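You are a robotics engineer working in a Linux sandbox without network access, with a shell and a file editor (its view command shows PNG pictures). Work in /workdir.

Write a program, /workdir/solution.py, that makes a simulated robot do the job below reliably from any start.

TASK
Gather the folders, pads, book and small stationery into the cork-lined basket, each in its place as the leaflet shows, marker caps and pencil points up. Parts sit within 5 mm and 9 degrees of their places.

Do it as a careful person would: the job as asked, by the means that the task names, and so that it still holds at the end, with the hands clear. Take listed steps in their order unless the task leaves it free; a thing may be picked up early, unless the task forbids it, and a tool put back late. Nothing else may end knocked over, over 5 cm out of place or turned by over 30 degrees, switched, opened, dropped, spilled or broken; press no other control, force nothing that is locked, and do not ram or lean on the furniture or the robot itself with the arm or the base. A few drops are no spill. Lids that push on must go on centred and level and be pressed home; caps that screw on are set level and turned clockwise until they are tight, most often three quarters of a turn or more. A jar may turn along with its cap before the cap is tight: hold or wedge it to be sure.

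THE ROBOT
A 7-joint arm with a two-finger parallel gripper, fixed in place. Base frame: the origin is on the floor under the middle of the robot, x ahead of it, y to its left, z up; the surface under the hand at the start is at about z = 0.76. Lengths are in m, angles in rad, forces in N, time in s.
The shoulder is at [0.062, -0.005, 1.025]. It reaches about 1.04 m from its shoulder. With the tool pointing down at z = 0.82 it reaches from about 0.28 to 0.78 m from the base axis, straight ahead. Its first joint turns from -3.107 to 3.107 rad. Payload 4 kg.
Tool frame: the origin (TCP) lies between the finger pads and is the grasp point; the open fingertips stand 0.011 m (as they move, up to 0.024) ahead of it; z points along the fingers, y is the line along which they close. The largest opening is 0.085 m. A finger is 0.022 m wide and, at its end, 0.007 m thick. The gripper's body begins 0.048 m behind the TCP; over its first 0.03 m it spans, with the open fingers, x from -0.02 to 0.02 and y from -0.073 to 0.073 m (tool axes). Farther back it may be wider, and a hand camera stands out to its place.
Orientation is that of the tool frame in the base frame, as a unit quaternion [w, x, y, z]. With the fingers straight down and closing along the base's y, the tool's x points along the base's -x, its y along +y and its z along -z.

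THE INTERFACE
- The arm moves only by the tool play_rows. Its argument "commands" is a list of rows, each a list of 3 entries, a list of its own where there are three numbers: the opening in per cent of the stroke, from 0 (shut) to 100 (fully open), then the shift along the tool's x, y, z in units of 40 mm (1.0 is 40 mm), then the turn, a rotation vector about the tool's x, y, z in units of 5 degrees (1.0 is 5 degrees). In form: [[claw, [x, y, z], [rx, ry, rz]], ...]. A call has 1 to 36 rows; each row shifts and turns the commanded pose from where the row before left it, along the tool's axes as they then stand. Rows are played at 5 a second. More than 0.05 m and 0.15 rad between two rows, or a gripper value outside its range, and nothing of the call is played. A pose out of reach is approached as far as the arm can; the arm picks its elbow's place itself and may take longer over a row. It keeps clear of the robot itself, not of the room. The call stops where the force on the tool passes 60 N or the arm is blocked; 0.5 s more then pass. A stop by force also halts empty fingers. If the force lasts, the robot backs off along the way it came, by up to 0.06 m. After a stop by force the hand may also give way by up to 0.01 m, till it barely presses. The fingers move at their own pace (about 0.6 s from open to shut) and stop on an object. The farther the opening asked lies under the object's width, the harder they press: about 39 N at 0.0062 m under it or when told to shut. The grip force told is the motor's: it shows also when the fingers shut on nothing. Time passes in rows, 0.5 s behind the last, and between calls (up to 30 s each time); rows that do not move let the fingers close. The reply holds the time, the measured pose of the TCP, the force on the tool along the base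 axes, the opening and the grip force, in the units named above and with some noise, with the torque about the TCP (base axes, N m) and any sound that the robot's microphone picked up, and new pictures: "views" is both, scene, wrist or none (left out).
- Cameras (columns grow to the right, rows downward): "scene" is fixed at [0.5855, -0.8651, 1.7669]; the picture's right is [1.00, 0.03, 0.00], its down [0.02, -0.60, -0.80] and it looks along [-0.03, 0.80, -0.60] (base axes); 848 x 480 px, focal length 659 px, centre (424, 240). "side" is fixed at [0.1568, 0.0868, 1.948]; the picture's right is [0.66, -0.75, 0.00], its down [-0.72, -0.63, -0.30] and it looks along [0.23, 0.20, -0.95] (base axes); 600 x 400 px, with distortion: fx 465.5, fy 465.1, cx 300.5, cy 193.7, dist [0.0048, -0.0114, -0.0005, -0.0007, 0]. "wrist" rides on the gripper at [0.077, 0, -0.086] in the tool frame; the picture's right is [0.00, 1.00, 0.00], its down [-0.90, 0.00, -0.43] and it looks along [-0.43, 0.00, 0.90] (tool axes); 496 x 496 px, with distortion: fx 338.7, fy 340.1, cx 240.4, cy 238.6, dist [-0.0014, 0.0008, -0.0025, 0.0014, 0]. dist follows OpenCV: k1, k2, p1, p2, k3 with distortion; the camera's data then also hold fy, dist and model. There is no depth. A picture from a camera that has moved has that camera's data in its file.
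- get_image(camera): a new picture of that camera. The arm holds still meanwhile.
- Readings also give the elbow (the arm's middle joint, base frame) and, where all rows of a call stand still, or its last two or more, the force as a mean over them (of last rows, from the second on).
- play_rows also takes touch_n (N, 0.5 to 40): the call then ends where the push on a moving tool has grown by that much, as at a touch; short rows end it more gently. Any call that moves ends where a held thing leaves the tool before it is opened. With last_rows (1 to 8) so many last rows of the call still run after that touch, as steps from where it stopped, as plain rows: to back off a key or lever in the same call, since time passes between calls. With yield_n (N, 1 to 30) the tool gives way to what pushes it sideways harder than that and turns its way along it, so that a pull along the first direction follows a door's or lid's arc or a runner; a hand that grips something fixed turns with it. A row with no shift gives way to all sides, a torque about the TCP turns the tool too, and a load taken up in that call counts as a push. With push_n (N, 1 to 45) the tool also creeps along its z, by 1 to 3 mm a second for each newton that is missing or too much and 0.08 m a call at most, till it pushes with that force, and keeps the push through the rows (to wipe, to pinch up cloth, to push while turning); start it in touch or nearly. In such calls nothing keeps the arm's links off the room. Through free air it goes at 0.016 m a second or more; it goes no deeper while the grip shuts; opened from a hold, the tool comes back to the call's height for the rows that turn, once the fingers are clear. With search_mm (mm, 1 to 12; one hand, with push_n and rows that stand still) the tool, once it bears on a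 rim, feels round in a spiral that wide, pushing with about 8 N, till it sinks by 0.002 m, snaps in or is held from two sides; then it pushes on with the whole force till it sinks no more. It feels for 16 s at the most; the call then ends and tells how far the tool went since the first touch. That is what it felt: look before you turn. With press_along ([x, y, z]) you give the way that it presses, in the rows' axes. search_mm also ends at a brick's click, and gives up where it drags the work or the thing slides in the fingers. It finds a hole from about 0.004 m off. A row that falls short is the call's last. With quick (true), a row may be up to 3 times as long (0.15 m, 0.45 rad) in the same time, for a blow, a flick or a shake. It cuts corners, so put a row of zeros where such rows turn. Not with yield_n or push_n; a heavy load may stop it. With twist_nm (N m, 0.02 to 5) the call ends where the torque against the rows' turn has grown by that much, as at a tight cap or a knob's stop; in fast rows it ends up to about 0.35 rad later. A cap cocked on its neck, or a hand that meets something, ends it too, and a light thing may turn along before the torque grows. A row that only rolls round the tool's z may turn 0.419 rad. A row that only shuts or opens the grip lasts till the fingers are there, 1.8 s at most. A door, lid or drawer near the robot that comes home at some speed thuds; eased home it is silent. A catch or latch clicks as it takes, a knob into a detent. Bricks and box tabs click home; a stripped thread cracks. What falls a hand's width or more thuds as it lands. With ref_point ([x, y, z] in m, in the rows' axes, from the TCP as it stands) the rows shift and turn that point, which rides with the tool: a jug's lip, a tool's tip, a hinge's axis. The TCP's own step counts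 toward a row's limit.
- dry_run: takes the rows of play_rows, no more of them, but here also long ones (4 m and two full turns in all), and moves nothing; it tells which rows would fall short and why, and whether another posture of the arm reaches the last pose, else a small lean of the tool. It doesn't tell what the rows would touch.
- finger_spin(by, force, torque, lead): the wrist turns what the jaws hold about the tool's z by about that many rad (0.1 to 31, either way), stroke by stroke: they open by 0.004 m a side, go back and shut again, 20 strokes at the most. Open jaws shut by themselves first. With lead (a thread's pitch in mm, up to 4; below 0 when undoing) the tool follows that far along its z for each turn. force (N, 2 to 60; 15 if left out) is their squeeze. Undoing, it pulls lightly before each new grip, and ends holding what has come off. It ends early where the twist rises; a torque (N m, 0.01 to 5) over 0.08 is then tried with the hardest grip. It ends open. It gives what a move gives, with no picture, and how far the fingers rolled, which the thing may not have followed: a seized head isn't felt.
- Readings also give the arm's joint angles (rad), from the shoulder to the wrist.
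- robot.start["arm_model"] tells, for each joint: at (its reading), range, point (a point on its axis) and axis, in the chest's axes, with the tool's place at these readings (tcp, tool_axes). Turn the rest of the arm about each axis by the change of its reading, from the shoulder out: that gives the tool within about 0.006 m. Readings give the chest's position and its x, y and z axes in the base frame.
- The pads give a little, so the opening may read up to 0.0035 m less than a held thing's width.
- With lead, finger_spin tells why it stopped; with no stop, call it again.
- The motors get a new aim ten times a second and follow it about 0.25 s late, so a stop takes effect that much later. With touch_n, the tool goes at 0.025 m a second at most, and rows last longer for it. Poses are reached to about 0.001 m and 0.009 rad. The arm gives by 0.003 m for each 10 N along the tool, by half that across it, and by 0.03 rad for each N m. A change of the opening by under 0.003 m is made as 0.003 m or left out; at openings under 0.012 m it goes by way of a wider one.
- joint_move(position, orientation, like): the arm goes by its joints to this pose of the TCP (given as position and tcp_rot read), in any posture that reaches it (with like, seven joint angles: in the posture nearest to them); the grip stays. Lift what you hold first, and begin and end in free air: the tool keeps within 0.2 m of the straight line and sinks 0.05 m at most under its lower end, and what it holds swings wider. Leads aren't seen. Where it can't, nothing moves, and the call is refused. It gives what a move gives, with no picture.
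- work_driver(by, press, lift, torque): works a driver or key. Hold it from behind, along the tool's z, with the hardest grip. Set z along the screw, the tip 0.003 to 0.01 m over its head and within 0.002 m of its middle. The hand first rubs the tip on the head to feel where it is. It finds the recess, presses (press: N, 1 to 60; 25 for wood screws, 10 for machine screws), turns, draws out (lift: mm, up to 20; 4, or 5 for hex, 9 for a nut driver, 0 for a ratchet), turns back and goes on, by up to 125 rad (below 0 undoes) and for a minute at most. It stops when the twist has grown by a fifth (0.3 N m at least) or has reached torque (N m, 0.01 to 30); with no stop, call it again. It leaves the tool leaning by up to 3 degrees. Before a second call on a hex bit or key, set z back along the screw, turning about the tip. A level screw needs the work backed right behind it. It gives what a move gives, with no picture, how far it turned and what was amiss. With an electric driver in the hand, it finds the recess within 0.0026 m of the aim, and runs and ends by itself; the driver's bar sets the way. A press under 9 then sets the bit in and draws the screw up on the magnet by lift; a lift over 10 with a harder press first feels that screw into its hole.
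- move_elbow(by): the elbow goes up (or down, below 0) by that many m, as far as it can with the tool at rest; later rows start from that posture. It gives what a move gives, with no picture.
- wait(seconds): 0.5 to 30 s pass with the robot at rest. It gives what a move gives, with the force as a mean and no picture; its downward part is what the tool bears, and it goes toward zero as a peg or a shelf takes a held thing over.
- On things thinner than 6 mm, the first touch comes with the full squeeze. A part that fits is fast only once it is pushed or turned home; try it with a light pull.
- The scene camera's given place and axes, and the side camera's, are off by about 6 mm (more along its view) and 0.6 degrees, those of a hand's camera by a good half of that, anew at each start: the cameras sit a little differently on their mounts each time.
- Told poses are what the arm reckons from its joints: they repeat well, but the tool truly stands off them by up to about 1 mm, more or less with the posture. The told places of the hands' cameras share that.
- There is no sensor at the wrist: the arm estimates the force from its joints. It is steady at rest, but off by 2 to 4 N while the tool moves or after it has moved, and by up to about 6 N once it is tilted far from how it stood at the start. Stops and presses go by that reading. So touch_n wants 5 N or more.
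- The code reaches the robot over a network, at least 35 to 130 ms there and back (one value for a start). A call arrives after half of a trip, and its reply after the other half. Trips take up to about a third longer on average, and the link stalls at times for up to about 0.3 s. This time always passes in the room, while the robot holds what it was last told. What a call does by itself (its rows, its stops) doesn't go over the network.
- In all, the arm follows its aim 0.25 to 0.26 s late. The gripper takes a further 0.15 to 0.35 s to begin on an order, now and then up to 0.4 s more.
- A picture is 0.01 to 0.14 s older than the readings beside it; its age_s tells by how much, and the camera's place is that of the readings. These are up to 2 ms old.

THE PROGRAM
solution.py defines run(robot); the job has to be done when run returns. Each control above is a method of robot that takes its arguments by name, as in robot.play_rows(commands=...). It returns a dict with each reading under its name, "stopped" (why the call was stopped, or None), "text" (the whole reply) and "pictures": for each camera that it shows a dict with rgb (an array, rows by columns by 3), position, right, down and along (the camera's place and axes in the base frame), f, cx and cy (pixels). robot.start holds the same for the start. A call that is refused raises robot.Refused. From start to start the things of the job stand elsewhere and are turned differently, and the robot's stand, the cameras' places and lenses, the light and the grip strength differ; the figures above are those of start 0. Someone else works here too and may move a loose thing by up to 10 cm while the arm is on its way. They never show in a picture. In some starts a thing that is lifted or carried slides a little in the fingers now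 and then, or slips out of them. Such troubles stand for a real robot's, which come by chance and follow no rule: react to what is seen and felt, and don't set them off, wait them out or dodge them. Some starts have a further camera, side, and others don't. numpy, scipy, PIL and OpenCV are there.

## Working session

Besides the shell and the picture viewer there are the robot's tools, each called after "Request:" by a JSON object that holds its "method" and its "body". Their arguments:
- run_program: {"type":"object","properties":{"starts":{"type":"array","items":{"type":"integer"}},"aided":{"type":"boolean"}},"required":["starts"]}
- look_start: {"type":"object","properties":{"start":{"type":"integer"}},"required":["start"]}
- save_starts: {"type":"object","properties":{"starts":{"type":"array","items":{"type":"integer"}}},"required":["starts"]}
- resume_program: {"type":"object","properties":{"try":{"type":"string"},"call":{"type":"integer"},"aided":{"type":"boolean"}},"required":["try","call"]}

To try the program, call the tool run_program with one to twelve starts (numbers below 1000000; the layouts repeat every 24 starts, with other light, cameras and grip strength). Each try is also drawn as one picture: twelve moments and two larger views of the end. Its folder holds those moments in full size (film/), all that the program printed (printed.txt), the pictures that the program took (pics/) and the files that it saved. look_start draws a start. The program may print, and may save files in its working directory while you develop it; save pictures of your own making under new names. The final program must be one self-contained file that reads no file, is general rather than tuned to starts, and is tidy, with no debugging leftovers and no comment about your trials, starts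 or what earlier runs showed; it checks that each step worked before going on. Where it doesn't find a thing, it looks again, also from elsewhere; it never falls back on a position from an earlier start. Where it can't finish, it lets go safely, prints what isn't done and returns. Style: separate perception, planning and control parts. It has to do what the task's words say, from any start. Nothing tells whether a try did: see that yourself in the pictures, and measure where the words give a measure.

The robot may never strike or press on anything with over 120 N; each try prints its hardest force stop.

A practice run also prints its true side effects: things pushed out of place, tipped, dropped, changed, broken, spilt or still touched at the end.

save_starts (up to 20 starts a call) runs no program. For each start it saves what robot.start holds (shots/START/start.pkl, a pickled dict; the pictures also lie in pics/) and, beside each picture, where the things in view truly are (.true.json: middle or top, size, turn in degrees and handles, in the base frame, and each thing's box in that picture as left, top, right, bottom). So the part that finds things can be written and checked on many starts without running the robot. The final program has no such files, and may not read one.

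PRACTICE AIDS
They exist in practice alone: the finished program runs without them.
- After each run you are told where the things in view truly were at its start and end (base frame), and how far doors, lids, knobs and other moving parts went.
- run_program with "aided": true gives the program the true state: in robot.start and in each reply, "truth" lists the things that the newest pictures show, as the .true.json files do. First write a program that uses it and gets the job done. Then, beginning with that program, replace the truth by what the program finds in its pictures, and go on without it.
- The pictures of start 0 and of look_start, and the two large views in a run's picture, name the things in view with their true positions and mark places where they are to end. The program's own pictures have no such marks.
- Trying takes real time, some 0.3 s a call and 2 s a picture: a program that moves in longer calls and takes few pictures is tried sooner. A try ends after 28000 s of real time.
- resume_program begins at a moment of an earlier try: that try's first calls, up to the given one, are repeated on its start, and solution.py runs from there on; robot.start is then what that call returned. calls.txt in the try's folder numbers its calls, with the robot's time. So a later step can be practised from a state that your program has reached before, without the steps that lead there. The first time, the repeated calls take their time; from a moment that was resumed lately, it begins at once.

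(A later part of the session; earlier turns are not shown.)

Request:
{"method": "run_program", "body": {"starts": [132,133,134,135,136,137,138,139,140,141,142,143], "aided": false}}

```text
start 132: the program ran to its end; ended at 364 s after 154 calls; force stops 0; side effects: none; picture: runs/031_start132/film.png
truly, at the start (base frame, m): manila folder middle [0.227, 0.637, 0.878], turned 41.0 degrees; payroll folder middle [0.199, 0.668, 0.878], turned 41.0 degrees; steno pad middle [0.317, 0.655, 0.872], turned 41.0 degrees; steno pad middle [0.225, 0.518, 0.872], turned 41.0 degrees; spiral notebook middle [0.345, 0.624, 0.862], turned 41.0 degrees; spiral notebook middle [0.197, 0.55, 0.862], turned 41.0 degrees; paperback book middle [0.357, 0.579, 0.852], turned 41.0 degrees; battery pack middle [0.245, 0.48, 0.82], turned 41.0 degrees; pencil middle [0.727, 0.141, 0.779], turned -73.0 degrees; pencil middle [0.75, 0.064, 0.779], turned -73.0 degrees; flip chart marker middle [0.739, 0.102, 0.783], turned -73.0 degrees; flip chart marker middle [0.762, 0.025, 0.783], turned -73.0 degrees; flip chart marker middle [0.715, 0.178, 0.783], turned -73.0 degrees; stapler middle [0.344, 0.19, 0.774], turned -47.0 degrees; stapler middle [0.172, 0.32, 0.774], turned -59.0 degrees; wall charger middle [0.609, -0.072, 0.79], turned 16.0 degrees
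truly, at the end (base frame, m): manila folder middle [0.52, 0.405, 0.88], turned -45.0 degrees; payroll folder middle [0.5, 0.388, 0.88], turned -45.0 degrees; steno pad middle [0.428, 0.424, 0.875], turned -45.0 degrees; steno pad middle [0.539, 0.313, 0.875], turned -45.0 degrees; spiral notebook middle [0.249, 0.677, 0.799], turned 39.0 degrees; spiral notebook middle [0.519, 0.296, 0.865], turned -45.0 degrees; paperback book middle [0.357, 0.579, 0.852], turned 41.0 degrees; battery pack middle [0.245, 0.48, 0.82], turned 41.0 degrees; pencil middle [0.727, 0.141, 0.779], turned -73.0 degrees; pencil middle [0.75, 0.064, 0.779], turned -73.0 degrees; flip chart marker middle [0.739, 0.102, 0.783], turned -73.0 degrees; flip chart marker middle [0.762, 0.025, 0.783], turned -73.0 degrees; flip chart marker middle [0.715, 0.178, 0.783], turned -73.0 degrees; stapler middle [0.344, 0.19, 0.774], turned -47.0 degrees; stapler middle [0.172, 0.32, 0.774], turned -59.0 degrees; wall charger middle [0.609, -0.072, 0.79], turned 16.0 degrees
Stopped: the red notebook may be lying in the way.
Not done: the red notebook (it was not found).
Not done: the battery pack (its turn did not come).
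Not done: the book (its turn did not come).
Not done: the left pencil (its turn did not come).
Not done: the right pencil (its turn did not come).
Not done: the red marker (its turn did not come).
Not done: the green marker (its turn did not come).
Not done: the blue marker (its turn did not come).
Not done: the yellow stapler (its turn did not come).
Not done: the red stapler (its turn did not come).
Not done: the teal charger (its turn did not come).
Not done: the grey charger (its turn did not come).
Not done: the glue stick (its turn did not come).
Not done: the pink cube (its turn did not come).
Not done: the staple box (its turn did not come).

start 133: the program ran to its end; ended at 1318 s after 544 calls; force stops 0; side effects: none; picture: runs/031_start133/film.png
truly, at the start (base frame, m): manila folder middle [0.166, 0.698, 0.878], turned 37.0 degrees; payroll folder middle [0.141, 0.732, 0.878], turned 37.0 degrees; steno pad middle [0.258, 0.71, 0.872], turned 37.0 degrees; steno pad middle [0.155, 0.58, 0.872], turned 37.0 degrees; spiral notebook middle [0.283, 0.676, 0.862], turned 37.0 degrees; spiral notebook middle [0.129, 0.614, 0.862], turned 37.0 degrees; paperback book middle [0.292, 0.63, 0.852], turned 37.0 degrees; battery pack middle [0.172, 0.541, 0.82], turned 37.0 degrees; pencil middle [0.611, 0.16, 0.779], turned -11.0 degrees; pencil middle [0.69, 0.145, 0.779], turned -11.0 degrees; flip chart marker middle [0.652, 0.152, 0.783], turned -11.0 degrees; flip chart marker middle [0.73, 0.137, 0.783], turned -11.0 degrees; flip chart marker middle [0.573, 0.167, 0.783], turned -11.0 degrees; stapler middle [0.36, 0.164, 0.774], turned -68.0 degrees; stapler middle [0.215, 0.27, 0.774], turned 154.0 degrees; wall charger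 middle [0.711, -0.073, 0.79], turned -110.0 degrees
truly, at the end (base frame, m): manila folder middle [0.483, 0.441, 0.88], turned -45.0 degrees; payroll folder middle [0.466, 0.423, 0.88], turned -45.0 degrees; steno pad middle [0.391, 0.461, 0.875], turned -45.0 degrees; steno pad middle [0.503, 0.348, 0.875], turned -45.0 degrees; spiral notebook middle [0.373, 0.442, 0.865], turned -45.0 degrees; spiral notebook middle [0.482, 0.33, 0.865], turned -45.0 degrees; paperback book middle [0.338, 0.432, 0.86], turned -45.0 degrees; battery pack middle [0.415, 0.355, 0.843], turned -46.0 degrees; pencil middle [0.473, 0.291, 0.86], turned 16.0 degrees; pencil middle [0.501, 0.266, 0.86], turned 18.0 degrees; flip chart marker middle [0.425, 0.289, 0.846], turned 30.0 degrees; flip chart marker middle [0.45, 0.261, 0.846], turned 53.0 degrees; flip chart marker middle [0.477, 0.235, 0.846], turned 30.0 degrees; stapler middle [0.296, 0.408, 0.821], turned -45.0 degrees; stapler middle [0.367, 0.338, 0.821], turned -45.0 degrees; wall charger middle [0.248, 0.396, 0.83], turned -45.0 degrees

start 134: the program ran to its end; ended at 1672 s after 756 calls; force stops 0; side effects: none; picture: runs/031_start134/film.png
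truly, at the start (base frame, m): manila folder middle [0.255, 0.625, 0.878], turned 40.0 degrees; payroll folder middle [0.227, 0.657, 0.878], turned 40.0 degrees; steno pad middle [0.345, 0.642, 0.872], turned 40.0 degrees; steno pad middle [0.25, 0.507, 0.872], turned 40.0 degrees; spiral notebook middle [0.372, 0.61, 0.862], turned 40.0 degrees; spiral notebook middle [0.223, 0.539, 0.862], turned 40.0 degrees; paperback book middle [0.384, 0.565, 0.852], turned 40.0 degrees; battery pack middle [0.269, 0.468, 0.82], turned 40.0 degrees; pencil middle [0.737, 0.147, 0.779], turned -49.0 degrees; pencil middle [0.79, 0.087, 0.779], turned -49.0 degrees; flip chart marker middle [0.764, 0.117, 0.783], turned -49.0 degrees; flip chart marker middle [0.816, 0.056, 0.783], turned -49.0 degrees; flip chart marker middle [0.711, 0.177, 0.783], turned -49.0 degrees; stapler middle [0.612, 0.036, 0.774], turned 40.0 degrees; stapler middle [0.338, 0.255, 0.774], turned -9.0 degrees; wall charger middle [0.685, -0.072, 0.79], turned -68.0 degrees
truly, at the end (base frame, m): manila folder middle [0.587, 0.406, 0.88], turned -45.0 degrees; payroll folder middle [0.573, 0.388, 0.88], turned -45.0 degrees; steno pad middle [0.495, 0.429, 0.875], turned -45.0 degrees; steno pad middle [0.61, 0.313, 0.875], turned -45.0 degrees; spiral notebook middle [0.478, 0.406, 0.865], turned -45.0 degrees; spiral notebook middle [0.59, 0.295, 0.865], turned -45.0 degrees; paperback book middle [0.443, 0.396, 0.86], turned -45.0 degrees; battery pack middle [0.519, 0.319, 0.843], turned -44.0 degrees; pencil middle [0.576, 0.256, 0.86], turned -37.0 degrees; pencil middle [0.609, 0.23, 0.86], turned 21.0 degrees; flip chart marker middle [0.532, 0.252, 0.846], turned -83.0 degrees; flip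 chart marker middle [0.558, 0.226, 0.846], turned 4.0 degrees; flip chart marker middle [0.584, 0.199, 0.846], turned 13.0 degrees; stapler middle [0.402, 0.371, 0.821], turned -45.0 degrees; stapler middle [0.472, 0.303, 0.821], turned -45.0 degrees; wall charger middle [0.354, 0.362, 0.83], turned -44.0 degrees
Not done: the left pencil (it was not found).

start 135: the program ran to its end; ended at 1278 s after 500 calls; force stops 0; side effects: none; picture: runs/031_start135/film.png
truly, at the start (base frame, m): manila folder middle [0.191, 0.637, 0.878], turned 40.0 degrees; payroll folder middle [0.164, 0.669, 0.878], turned 40.0 degrees; steno pad middle [0.282, 0.653, 0.872], turned 40.0 degrees; steno pad middle [0.186, 0.519, 0.872], turned 40.0 degrees; spiral notebook middle [0.309, 0.621, 0.862], turned 40.0 degrees; spiral notebook middle [0.159, 0.551, 0.862], turned 40.0 degrees; paperback book middle [0.32, 0.576, 0.852], turned 40.0 degrees; battery pack middle [0.205, 0.48, 0.82], turned 40.0 degrees; pencil middle [0.682, 0.16, 0.779], turned -64.0 degrees; pencil middle [0.718, 0.089, 0.779], turned -64.0 degrees; flip chart marker middle [0.7, 0.124, 0.783], turned -64.0 degrees; flip chart marker middle [0.736, 0.052, 0.783], turned -64.0 degrees; flip chart marker middle [0.665, 0.195, 0.783], turned -64.0 degrees; stapler middle [0.364, 0.126, 0.774], turned -49.0 degrees; stapler middle [0.263, 0.223, 0.774], turned -163.0 degrees; wall charger middle [0.603, 0.031, 0.79], turned -122.0 degrees
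truly, at the end (base frame, m): manila folder middle [0.519, 0.404, 0.88], turned -45.0 degrees; payroll folder middle [0.501, 0.387, 0.88], turned -45.0 degrees; steno pad middle [0.427, 0.426, 0.875], turned -45.0 degrees; steno pad middle [0.54, 0.313, 0.875], turned -45.0 degrees; spiral notebook middle [0.407, 0.406, 0.865], turned -45.0 degrees; spiral notebook middle [0.519, 0.294, 0.865], turned -45.0 degrees; paperback book middle [0.372, 0.396, 0.86], turned -45.0 degrees; battery pack middle [0.449, 0.32, 0.843], turned -47.0 degrees; pencil middle [0.509, 0.259, 0.86], turned -14.0 degrees; pencil middle [0.538, 0.23, 0.86], turned -1.0 degrees; flip chart marker middle [0.462, 0.251, 0.846], turned -90.0 degrees; flip chart marker middle [0.488, 0.227, 0.846], turned 0.0 degrees; flip chart marker middle [0.514, 0.201, 0.846], turned 15.0 degrees; stapler middle [0.331, 0.372, 0.821], turned -45.0 degrees; stapler middle [0.403, 0.303, 0.821], turned -45.0 degrees; wall charger middle [0.282, 0.361, 0.83], turned 135.0 degrees

start 136: the program ran to its end; ended at 1215 s after 498 calls; force stops 0; side effects: none; picture: runs/031_start136/film.png
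truly, at the start (base frame, m): manila folder middle [0.475, 0.436, 0.878], turned 21.0 degrees; payroll folder middle [0.46, 0.476, 0.878], turned 21.0 degrees; steno pad middle [0.566, 0.423, 0.872], turned 21.0 degrees; steno pad middle [0.432, 0.326, 0.872], turned 21.0 degrees; spiral notebook middle [0.581, 0.384, 0.862], turned 21.0 degrees; spiral notebook middle [0.417, 0.365, 0.862], turned 21.0 degrees; paperback book middle [0.578, 0.337, 0.852], turned 21.0 degrees; battery pack middle [0.438, 0.283, 0.82], turned 21.0 degrees; pencil middle [0.509, -0.284, 0.779], turned -80.0 degrees; pencil middle [0.523, -0.363, 0.779], turned -80.0 degrees; flip chart marker middle [0.516, -0.324, 0.783], turned -80.0 degrees; flip chart marker middle [0.53, -0.403, 0.783], turned -80.0 degrees; flip chart marker middle [0.503, -0.245, 0.783], turned -80.0 degrees; stapler middle [0.267, 0.081, 0.774], turned -82.0 degrees; stapler middle [0.321, 0.172, 0.774], turned -96.0 degrees; wall charger middle [0.379, -0.45, 0.79], turned -34.0 degrees
truly, at the end (base frame, m): manila folder middle [0.603, 0.021, 0.88], turned -90.0 degrees; payroll folder middle [0.578, 0.02, 0.88], turned -90.0 degrees; steno pad middle [0.552, 0.1, 0.875], turned -90.0 degrees; steno pad middle [0.55, -0.063, 0.875], turned -90.0 degrees; spiral notebook middle [0.525, 0.101, 0.865], turned -90.0 degrees; spiral notebook middle [0.525, -0.058, 0.865], turned -90.0 degrees; paperback book middle [0.492, 0.115, 0.86], turned -90.0 degrees; battery pack middle [0.492, 0.008, 0.843], turned -90.0 degrees; pencil middle [0.496, -0.077, 0.861], turned -33.0 degrees; pencil middle [0.491, -0.118, 0.86], turned -30.0 degrees; flip chart marker middle [0.454, -0.046, 0.846], turned -15.0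 degrees; flip chart marker middle [0.453, -0.085, 0.846], turned 1.0 degrees; flip chart marker middle [0.454, -0.121, 0.846], turned -1.0 degrees; stapler middle [0.447, 0.13, 0.821], turned -90.0 degrees; stapler middle [0.449, 0.029, 0.821], turned -90.0 degrees; wall charger middle [0.406, 0.155, 0.83], turned 90.0 degrees

start 137: the program ran to its end; ended at 355 s after 140 calls; force stops 0; side effects: none; picture: runs/031_start137/film.png
truly, at the start (base frame, m): manila folder middle [0.133, 0.663, 0.878], turned 60.0 degrees; payroll folder middle [0.097, 0.684, 0.878], turned 60.0 degrees; steno pad middle [0.213, 0.709, 0.872], turned 60.0 degrees; steno pad middle [0.169, 0.55, 0.872], turned 60.0 degrees; spiral notebook middle [0.249, 0.688, 0.862], turned 60.0 degrees; spiral notebook middle [0.133, 0.571, 0.862], turned 60.0 degrees; paperback book middle [0.275, 0.65, 0.852], turned 60.0 degrees; battery pack middle [0.2, 0.52, 0.82], turned 60.0 degrees; pencil middle [0.656, 0.226, 0.779], turned -37.0 degrees; pencil middle [0.72, 0.177, 0.779], turned -37.0 degrees; flip chart marker middle [0.688, 0.201, 0.783], turned -37.0 degrees; flip chart marker middle [0.752, 0.153, 0.783], turned -37.0 degrees; flip chart marker middle [0.625, 0.249, 0.783], turned -37.0 degrees; stapler middle [0.415, 0.178, 0.774], turned 102.0 degrees; stapler middle [0.345, 0.236, 0.774], turned 60.0 degrees; wall charger middle [0.236, 0.354, 0.79], turned -42.0 degrees
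truly, at the end (base frame, m): manila folder middle [0.519, 0.477, 0.88], turned -45.0 degrees; payroll folder middle [0.505, 0.463, 0.88], turned -45.0 degrees; steno pad middle [0.4, 0.466, 0.897], turned -45.0 degrees; steno pad middle [0.538, 0.384, 0.875], turned -45.0 degrees; spiral notebook middle [0.249, 0.688, 0.862], turned 60.0 degrees; spiral notebook middle [0.133, 0.571, 0.862], turned 60.0 degrees; paperback book middle [0.275, 0.65, 0.852], turned 60.0 degrees; battery pack middle [0.2, 0.52, 0.82], turned 60.0 degrees; pencil middle [0.656, 0.226, 0.779], turned -37.0 degrees; pencil middle [0.72, 0.177, 0.779], turned -37.0 degrees; flip chart marker middle [0.688, 0.201, 0.783], turned -37.0 degrees; flip chart marker middle [0.752, 0.153, 0.783], turned -37.0 degrees; flip chart marker middle [0.625, 0.249, 0.783], turned -37.0 degrees; stapler middle [0.415, 0.178, 0.774], turned 102.0 degrees; stapler middle [0.345, 0.236, 0.774], turned 60.0 degrees; wall charger middle [0.236, 0.354, 0.79], turned -42.0 degrees
Stopped: the yellow steno pad may be lying in the way.
Not done: the yellow steno pad (it was not found).
Not done: the black notebook (its turn did not come).
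Not done: the red notebook (its turn did not come).
Not done: the battery pack (its turn did not come).
Not done: the book (its turn did not come).
Not done: the left pencil (its turn did not come).
Not done: the right pencil (its turn did not come).
Not done: the red marker (its turn did not come).
Not done: the green marker (its turn did not come).
Not done: the blue marker (its turn did not come).
Not done: the yellow stapler (its turn did not come).
Not done: the red stapler (its turn did not come).
Not done: the teal charger (its turn did not come).
Not done: the grey charger (its turn did not come).
Not done: the glue stick (its turn did not come).
Not done: the pink cube (its turn did not come).
Not done: the staple box (its turn did not come).

start 138: the program ran to its end; ended at 1303 s after 536 calls; force stops 0; side effects: none; picture: runs/031_start138/film.png
truly, at the start (base frame, m): manila folder middle [0.19, 0.671, 0.878], turned 31.0 degrees; payroll folder middle [0.168, 0.707, 0.878], turned 31.0 degrees; steno pad middle [0.282, 0.672, 0.872], turned 31.0 degrees; steno pad middle [0.166, 0.554, 0.872], turned 31.0 degrees; spiral notebook middle [0.303, 0.636, 0.862], turned 31.0 degrees; spiral notebook middle [0.144, 0.59, 0.862], turned 31.0 degrees; paperback book middle [0.307, 0.59, 0.852], turned 31.0 degrees; battery pack middle [0.179, 0.513, 0.82], turned 31.0 degrees; pencil middle [0.648, 0.135, 0.779], turned -48.0 degrees; pencil middle [0.701, 0.076, 0.779], turned -48.0 degrees; flip chart marker middle [0.675, 0.105, 0.783], turned -48.0 degrees; flip chart marker middle [0.729, 0.045, 0.783], turned -48.0 degrees; flip chart marker middle [0.622, 0.165, 0.783], turned -48.0 degrees; stapler middle [0.441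, 0.134, 0.774], turned 33.0 degrees; stapler middle [0.248, 0.352, 0.774], turned 163.0 degrees; wall charger middle [0.624, -0.041, 0.79], turned 54.0 degrees
truly, at the end (base frame, m): manila folder middle [0.555, 0.442, 0.88], turned -45.0 degrees; payroll folder middle [0.534, 0.425, 0.88], turned -45.0 degrees; steno pad middle [0.459, 0.463, 0.875], turned -45.0 degrees; steno pad middle [0.573, 0.35, 0.875], turned -45.0 degrees; spiral notebook middle [0.44, 0.444, 0.865], turned -45.0 degrees; spiral notebook middle [0.554, 0.33, 0.865], turned -45.0 degrees; paperback book middle [0.406, 0.434, 0.86], turned -45.0 degrees; battery pack middle [0.485, 0.356, 0.843], turned -44.0 degrees; pencil middle [0.545, 0.294, 0.86], turned 19.0 degrees; pencil middle [0.572, 0.264, 0.86], turned -2.0 degrees; flip chart marker middle [0.497, 0.288, 0.846], turned -91.0 degrees; flip chart marker middle [0.522, 0.259, 0.846], turned 31.0 degrees; flip chart marker middle [0.549, 0.236, 0.846], turned 29.0 degrees; stapler middle [0.366, 0.408, 0.821], turned -45.0 degrees; stapler middle [0.438, 0.338, 0.821], turned -46.0 degrees; wall charger middle [0.318, 0.396, 0.83], turned 135.0 degrees

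start 139: the program ran to its end; ended at 1627 s after 663 calls; force stops 0; side effects: none; picture: runs/031_start139/film.png
truly, at the start (base frame, m): manila folder middle [0.076, 0.686, 0.878], turned 38.0 degrees; payroll folder middle [0.05, 0.719, 0.878], turned 38.0 degrees; steno pad middle [0.168, 0.7, 0.872], turned 38.0 degrees; steno pad middle [0.068, 0.568, 0.872], turned 38.0 degrees; spiral notebook middle [0.194, 0.667, 0.862], turned 38.0 degrees; spiral notebook middle [0.042, 0.601, 0.862], turned 38.0 degrees; paperback book middle [0.204, 0.622, 0.852], turned 38.0 degrees; battery pack middle [0.086, 0.529, 0.82], turned 38.0 degrees; pencil middle [0.553, 0.276, 0.779], turned -45.0 degrees; pencil middle [0.609, 0.219, 0.779], turned -45.0 degrees; flip chart marker middle [0.582, 0.247, 0.783], turned -45.0 degrees; flip chart marker middle [0.638, 0.19, 0.783], turned -45.0 degrees; flip chart marker middle [0.526, 0.304, 0.783], turned -45.0 degrees; stapler middle [0.288, 0.222, 0.774], turned -45.0 degrees; stapler middle [0.046, 0.405, 0.774], turned -49.0 degrees; wall charger middle [0.585, 0.059, 0.79], turned 123.0 degrees
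truly, at the end (base frame, m): manila folder middle [0.413, 0.512, 0.88], turned -45.0 degrees; payroll folder middle [0.395, 0.493, 0.88], turned -45.0 degrees; steno pad middle [0.32, 0.532, 0.875], turned -45.0 degrees; steno pad middle [0.43, 0.42, 0.875], turned -45.0 degrees; spiral notebook middle [0.301, 0.511, 0.865], turned -45.0 degrees; spiral notebook middle [0.414, 0.4, 0.865], turned -45.0 degrees; paperback book middle [0.266, 0.501, 0.86], turned -45.0 degrees; battery pack middle [0.343, 0.425, 0.843], turned -45.0 degrees; pencil middle [0.403, 0.363, 0.86], turned 13.0 degrees; pencil middle [0.431, 0.337, 0.86], turned 44.0 degrees; flip chart marker middle [0.355, 0.357, 0.846], turned 29.0 degrees; flip chart marker middle [0.381, 0.332, 0.846], turned 42.0 degrees; flip chart marker middle [0.407, 0.305, 0.846], turned 34.0 degrees; stapler middle [0.226, 0.477, 0.821], turned -45.0 degrees; stapler middle [0.296, 0.41, 0.821], turned -45.0 degrees; wall charger middle [0.176, 0.468, 0.83], turned 135.0 degrees

start 140: the program ran to its end; ended at 745 s after 295 calls; force stops 0; side effects: none; picture: runs/031_start140/film.png
truly, at the start (base frame, m): manila folder middle [0.156, 0.691, 0.878], turned 31.0 degrees; payroll folder middle [0.134, 0.727, 0.878], turned 31.0 degrees; steno pad middle [0.248, 0.693, 0.872], turned 31.0 degrees; steno pad middle [0.133, 0.574, 0.872], turned 31.0 degrees; spiral notebook middle [0.27, 0.657, 0.862], turned 31.0 degrees; spiral notebook middle [0.111, 0.61, 0.862], turned 31.0 degrees; paperback book middle [0.274, 0.611, 0.852], turned 31.0 degrees; battery pack middle [0.146, 0.533, 0.82], turned 31.0 degrees; pencil middle [0.617, 0.189, 0.779], turned -47.0 degrees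; pencil middle [0.672, 0.131, 0.779], turned -47.0 degrees; flip chart marker middle [0.645, 0.159, 0.783], turned -47.0 degrees; flip chart marker middle [0.7, 0.101, 0.783], turned -47.0 degrees; flip chart marker middle [0.591, 0.218, 0.783], turned -47.0 degrees; stapler middle [0.392, 0.209, 0.774], turned -44.0 degrees; stapler middle [0.236, 0.345, 0.774], turned -110.0 degrees; wall charger middle [0.378, 0.152, 0.79], turned -174.0 degrees
truly, at the end (base frame, m): manila folder middle [0.518, 0.475, 0.88], turned -45.0 degrees; payroll folder middle [0.501, 0.459, 0.88], turned -45.0 degrees; steno pad middle [0.424, 0.499, 0.875], turned -45.0 degrees; steno pad middle [0.538, 0.383, 0.875], turned -45.0 degrees; spiral notebook middle [0.407, 0.477, 0.865], turned -45.0 degrees; spiral notebook middle [0.519, 0.367, 0.865], turned -45.0 degrees; paperback book middle [0.248, 0.536, 0.847], turned 31.0 degrees; battery pack middle [0.449, 0.39, 0.843], turned -46.0 degrees; pencil middle [0.617, 0.189, 0.779], turned -47.0 degrees; pencil middle [0.672, 0.131, 0.779], turned -47.0 degrees; flip chart marker middle [0.645, 0.159, 0.783], turned -47.0 degrees; flip chart marker middle [0.7, 0.101, 0.783], turned -47.0 degrees; flip chart marker middle [0.591, 0.218, 0.783], turned -47.0 degrees; stapler middle [0.392, 0.209, 0.774], turned -44.0 degrees; stapler middle [0.236, 0.345, 0.774], turned -110.0 degrees; wall charger middle [0.378, 0.152, 0.79], turned -174.0 degrees
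Stopped: the book may be lying in the way.
Not done: the book (it was not found).
Not done: the left pencil (its turn did not come).
Not done: the right pencil (its turn did not come).
Not done: the red marker (its turn did not come).
Not done: the green marker (its turn did not come).
Not done: the blue marker (its turn did not come).
Not done: the yellow stapler (its turn did not come).
Not done: the red stapler (its turn did not come).
Not done: the teal charger (its turn did not come).
Not done: the grey charger (its turn did not come).
Not done: the glue stick (its turn did not come).
Not done: the pink cube (its turn did not come).
Not done: the staple box (its turn did not come).

start 141: the program ran to its end; ended at 1381 s after 568 calls; force stops 0; side effects: none; picture: runs/031_start141/film.png
truly, at the start (base frame, m): manila folder middle [0.128, 0.648, 0.878], turned 44.0 degrees; payroll folder middle [0.099, 0.678, 0.878], turned 44.0 degrees; steno pad middle [0.218, 0.67, 0.872], turned 44.0 degrees; steno pad middle [0.132, 0.529, 0.872], turned 44.0 degrees; spiral notebook middle [0.247, 0.64, 0.862], turned 44.0 degrees; spiral notebook middle [0.102, 0.559, 0.862], turned 44.0 degrees; paperback book middle [0.261, 0.596, 0.852], turned 44.0 degrees; battery pack middle [0.153, 0.492, 0.82], turned 44.0 degrees; pencil middle [0.659, 0.232, 0.779], turned -40.0 degrees; pencil middle [0.721, 0.181, 0.779], turned -40.0 degrees; flip chart marker middle [0.69, 0.206, 0.783], turned -40.0 degrees; flip chart marker middle [0.752, 0.155, 0.783], turned -40.0 degrees; flip chart marker middle [0.629, 0.257, 0.783], turned -40.0 degrees; stapler middle [0.347, 0.237, 0.774], turned -5.0 degrees; stapler middle [0.237, 0.343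, 0.774], turned -91.0 degrees; wall charger middle [0.604, 0.076, 0.79], turned 154.0 degrees
truly, at the end (base frame, m): manila folder middle [0.518, 0.476, 0.88], turned -45.0 degrees; payroll folder middle [0.5, 0.46, 0.88], turned -45.0 degrees; steno pad middle [0.425, 0.495, 0.875], turned -45.0 degrees; steno pad middle [0.54, 0.383, 0.875], turned -45.0 degrees; spiral notebook middle [0.406, 0.478, 0.865], turned -45.0 degrees; spiral notebook middle [0.521, 0.365, 0.865], turned -45.0 degrees; paperback book middle [0.373, 0.466, 0.86], turned -45.0 degrees; battery pack middle [0.449, 0.389, 0.843], turned -47.0 degrees; pencil middle [0.508, 0.329, 0.86], turned 14.0 degrees; pencil middle [0.537, 0.3, 0.86], turned 17.0 degrees; flip chart marker middle [0.46, 0.322, 0.846], turned -67.0 degrees; flip chart marker middle [0.486, 0.297, 0.846], turned 43.0 degrees; flip chart marker middle [0.514, 0.27, 0.846], turned 31.0 degrees; stapler middle [0.332, 0.443, 0.821], turned -45.0 degrees; stapler middle [0.402, 0.374, 0.821], turned -45.0 degrees; wall charger middle [0.284, 0.431, 0.83], turned 135.0 degrees

start 142: the program ran to its end; ended at 1287 s after 522 calls; force stops 0; side effects: none; picture: runs/031_start142/film.png
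truly, at the start (base frame, m): manila folder middle [0.481, 0.383, 0.878], turned 9.0 degrees; payroll folder middle [0.474, 0.424, 0.878], turned 9.0 degrees; steno pad middle [0.567, 0.351, 0.872], turned 9.0 degrees; steno pad middle [0.417, 0.283, 0.872], turned 9.0 degrees; spiral notebook middle [0.574, 0.31, 0.862], turned 9.0 degrees; spiral notebook middle [0.41, 0.325, 0.862], turned 9.0 degrees; paperback book middle [0.562, 0.265, 0.852], turned 9.0 degrees; battery pack middle [0.414, 0.24, 0.82], turned 9.0 degrees; pencil middle [0.538, -0.33, 0.779], turned -82.0 degrees; pencil middle [0.548, -0.41, 0.779], turned -82.0 degrees; flip chart marker middle [0.543, -0.371, 0.783], turned -82.0 degrees; flip chart marker middle [0.554, -0.45, 0.783], turned -82.0 degrees; flip chart marker middle [0.533, -0.291, 0.783], turned -82.0 degrees; stapler middle [0.324, -0.116, 0.774], turned 67.0 degrees; stapler middle [0.322, 0.11, 0.774], turned 111.0 degrees; wall charger middle [0.399, -0.251, 0.79], turned -126.0 degrees
truly, at the end (base frame, m): manila folder middle [0.604, -0.029, 0.88], turned -90.0 degrees; payroll folder middle [0.579, -0.029, 0.88], turned -90.0 degrees; steno pad middle [0.553, 0.048, 0.875], turned -90.0 degrees; steno pad middle [0.553, -0.11, 0.875], turned -90.0 degrees; spiral notebook middle [0.526, 0.051, 0.865], turned -90.0 degrees; spiral notebook middle [0.525, -0.113, 0.865], turned -90.0 degrees; paperback book middle [0.494, 0.066, 0.86], turned -90.0 degrees; battery pack middle [0.494, -0.04, 0.843], turned -91.0 degrees; pencil middle [0.492, -0.126, 0.86], turned -30.0 degrees; pencil middle [0.492, -0.168, 0.86], turned -32.0 degrees; flip chart marker middle [0.455, -0.098, 0.846], turned -16.0 degrees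; flip chart marker middle [0.454, -0.135, 0.846], turned -7.0 degrees; flip chart marker middle [0.454, -0.171, 0.846], turned -16.0 degrees; stapler middle [0.448, 0.077, 0.821], turned -89.0 degrees; stapler middle [0.449, -0.021, 0.821], turned -90.0 degrees; wall charger middle [0.405, 0.104, 0.83], turned 90.0 degrees

start 143: the program ran to its end; ended at 1324 s after 541 calls; force stops 0; side effects: none; picture: runs/031_start143/film.png
truly, at the start (base frame, m): manila folder middle [0.246, 0.643, 0.878], turned 45.0 degrees; payroll folder middle [0.216, 0.672, 0.878], turned 45.0 degrees; steno pad middle [0.334, 0.668, 0.872], turned 45.0 degrees; steno pad middle [0.252, 0.524, 0.872], turned 45.0 degrees; spiral notebook middle [0.364, 0.638, 0.862], turned 45.0 degrees; spiral notebook middle [0.222, 0.554, 0.862], turned 45.0 degrees; paperback book middle [0.38, 0.594, 0.852], turned 45.0 degrees; battery pack middle [0.275, 0.488, 0.82], turned 45.0 degrees; pencil middle [0.609, 0.11, 0.779], turned -29.0 degrees; pencil middle [0.679, 0.071, 0.779], turned -29.0 degrees; flip chart marker middle [0.645, 0.09, 0.783], turned -29.0 degrees; flip chart marker middle [0.715, 0.051, 0.783], turned -29.0 degrees; flip chart marker middle [0.575, 0.129, 0.783], turned -29.0 degrees; stapler middle [0.382, 0.147, 0.774], turned 110.0 degrees; stapler middle [0.199, 0.322, 0.774], turned -28.0 degrees; wall charger middle [0.249, 0.243, 0.79], turned -106.0 degrees
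truly, at the end (base frame, m): manila folder middle [0.52, 0.405, 0.88], turned -45.0 degrees; payroll folder middle [0.501, 0.388, 0.88], turned -45.0 degrees; steno pad middle [0.428, 0.425, 0.875], turned -45.0 degrees; steno pad middle [0.537, 0.314, 0.875], turned -45.0 degrees; spiral notebook middle [0.408, 0.405, 0.865], turned -45.0 degrees; spiral notebook middle [0.519, 0.294, 0.865], turned -45.0 degrees; paperback book middle [0.371, 0.395, 0.86], turned -45.0 degrees; battery pack middle [0.449, 0.32, 0.843], turned -45.0 degrees; pencil middle [0.508, 0.258, 0.86], turned 13.0 degrees; pencil middle [0.537, 0.23, 0.86], turned -14.0 degrees; flip chart marker middle [0.461, 0.254, 0.846], turned 29.0 degrees; flip chart marker middle [0.487, 0.227, 0.846], turned 44.0 degrees; flip chart marker middle [0.514, 0.2, 0.846], turned 21.0 degrees; stapler middle [0.331, 0.372, 0.821], turned -45.0 degrees; stapler middle [0.401, 0.303, 0.821], turned -45.0 degrees; wall charger middle [0.284, 0.36, 0.83], turned -45.0 degrees
```

```bash
cd /workdir; for s in 132 137 140 134; do ls runs/031_start$s; ls runs/031_start$s/pics | tail -5; done; tail -45 runs/031_start132/calls.txt | cut -c1-200
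```

```text
calls.txt
film
film.png
pics
printed.txt
solution.py
184_wrist.png
186_wrist.json
186_wrist.png
188_wrist.json
188_wrist.png
calls.txt
film
film.png
pics
printed.txt
solution.py
168_wrist.png
170_wrist.json
170_wrist.png
172_wrist.json
172_wrist.png
calls.txt
film
film.png
pics
printed.txt
solution.py
337_wrist.png
339_wrist.json
339_wrist.png
342_wrist.json
342_wrist.png
calls.txt
film
film.png
pics
printed.txt
solution.py
814_wrist.png
816_wrist.json
816_wrist.png
818_wrist.json
818_wrist.png
110 275.7 s get_image
111 282.5 s joint_move
112 283.8 s play_rows
113 283.9 s get_image
114 286.3 s play_rows
115 286.3 s get_image
116 287.7 s play_rows
117 290.9 s play_rows
118 292.2 s play_rows
119 293.6 s play_rows
120 297.3 s play_rows
121 300.6 s play_rows
122 303.4 s joint_move
123 303.5 s get_image
124 311.6 s play_rows
125 311.7 s get_image
126 313.2 s play_rows
127 319.0 s play_rows
128 320.3 s play_rows
129 323.1 s play_rows
130 323.1 s get_image
131 327.2 s play_rows
132 330.4 s joint_move
133 331.8 s play_rows
134 333.2 s play_rows
135 333.2 s get_image
136 335.6 s play_rows
137 335.7 s get_image
138 337.1 s play_rows
139 340.3 s play_rows
140 341.8 s play_rows
141 343.2 s play_rows
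142 346.9 s play_rows
143 348.8 s play_rows
144 350.1 s play_rows
145 352.9 s play_rows
146 355.2 s joint_move
147 357.1 s play_rows
148 357.2 s get_image
149 359.4 s joint_move
150 359.5 s get_image
151 361.4 s joint_move
152 361.4 s get_image
153 364.0 s joint_move
154 364.1 s get_image
```

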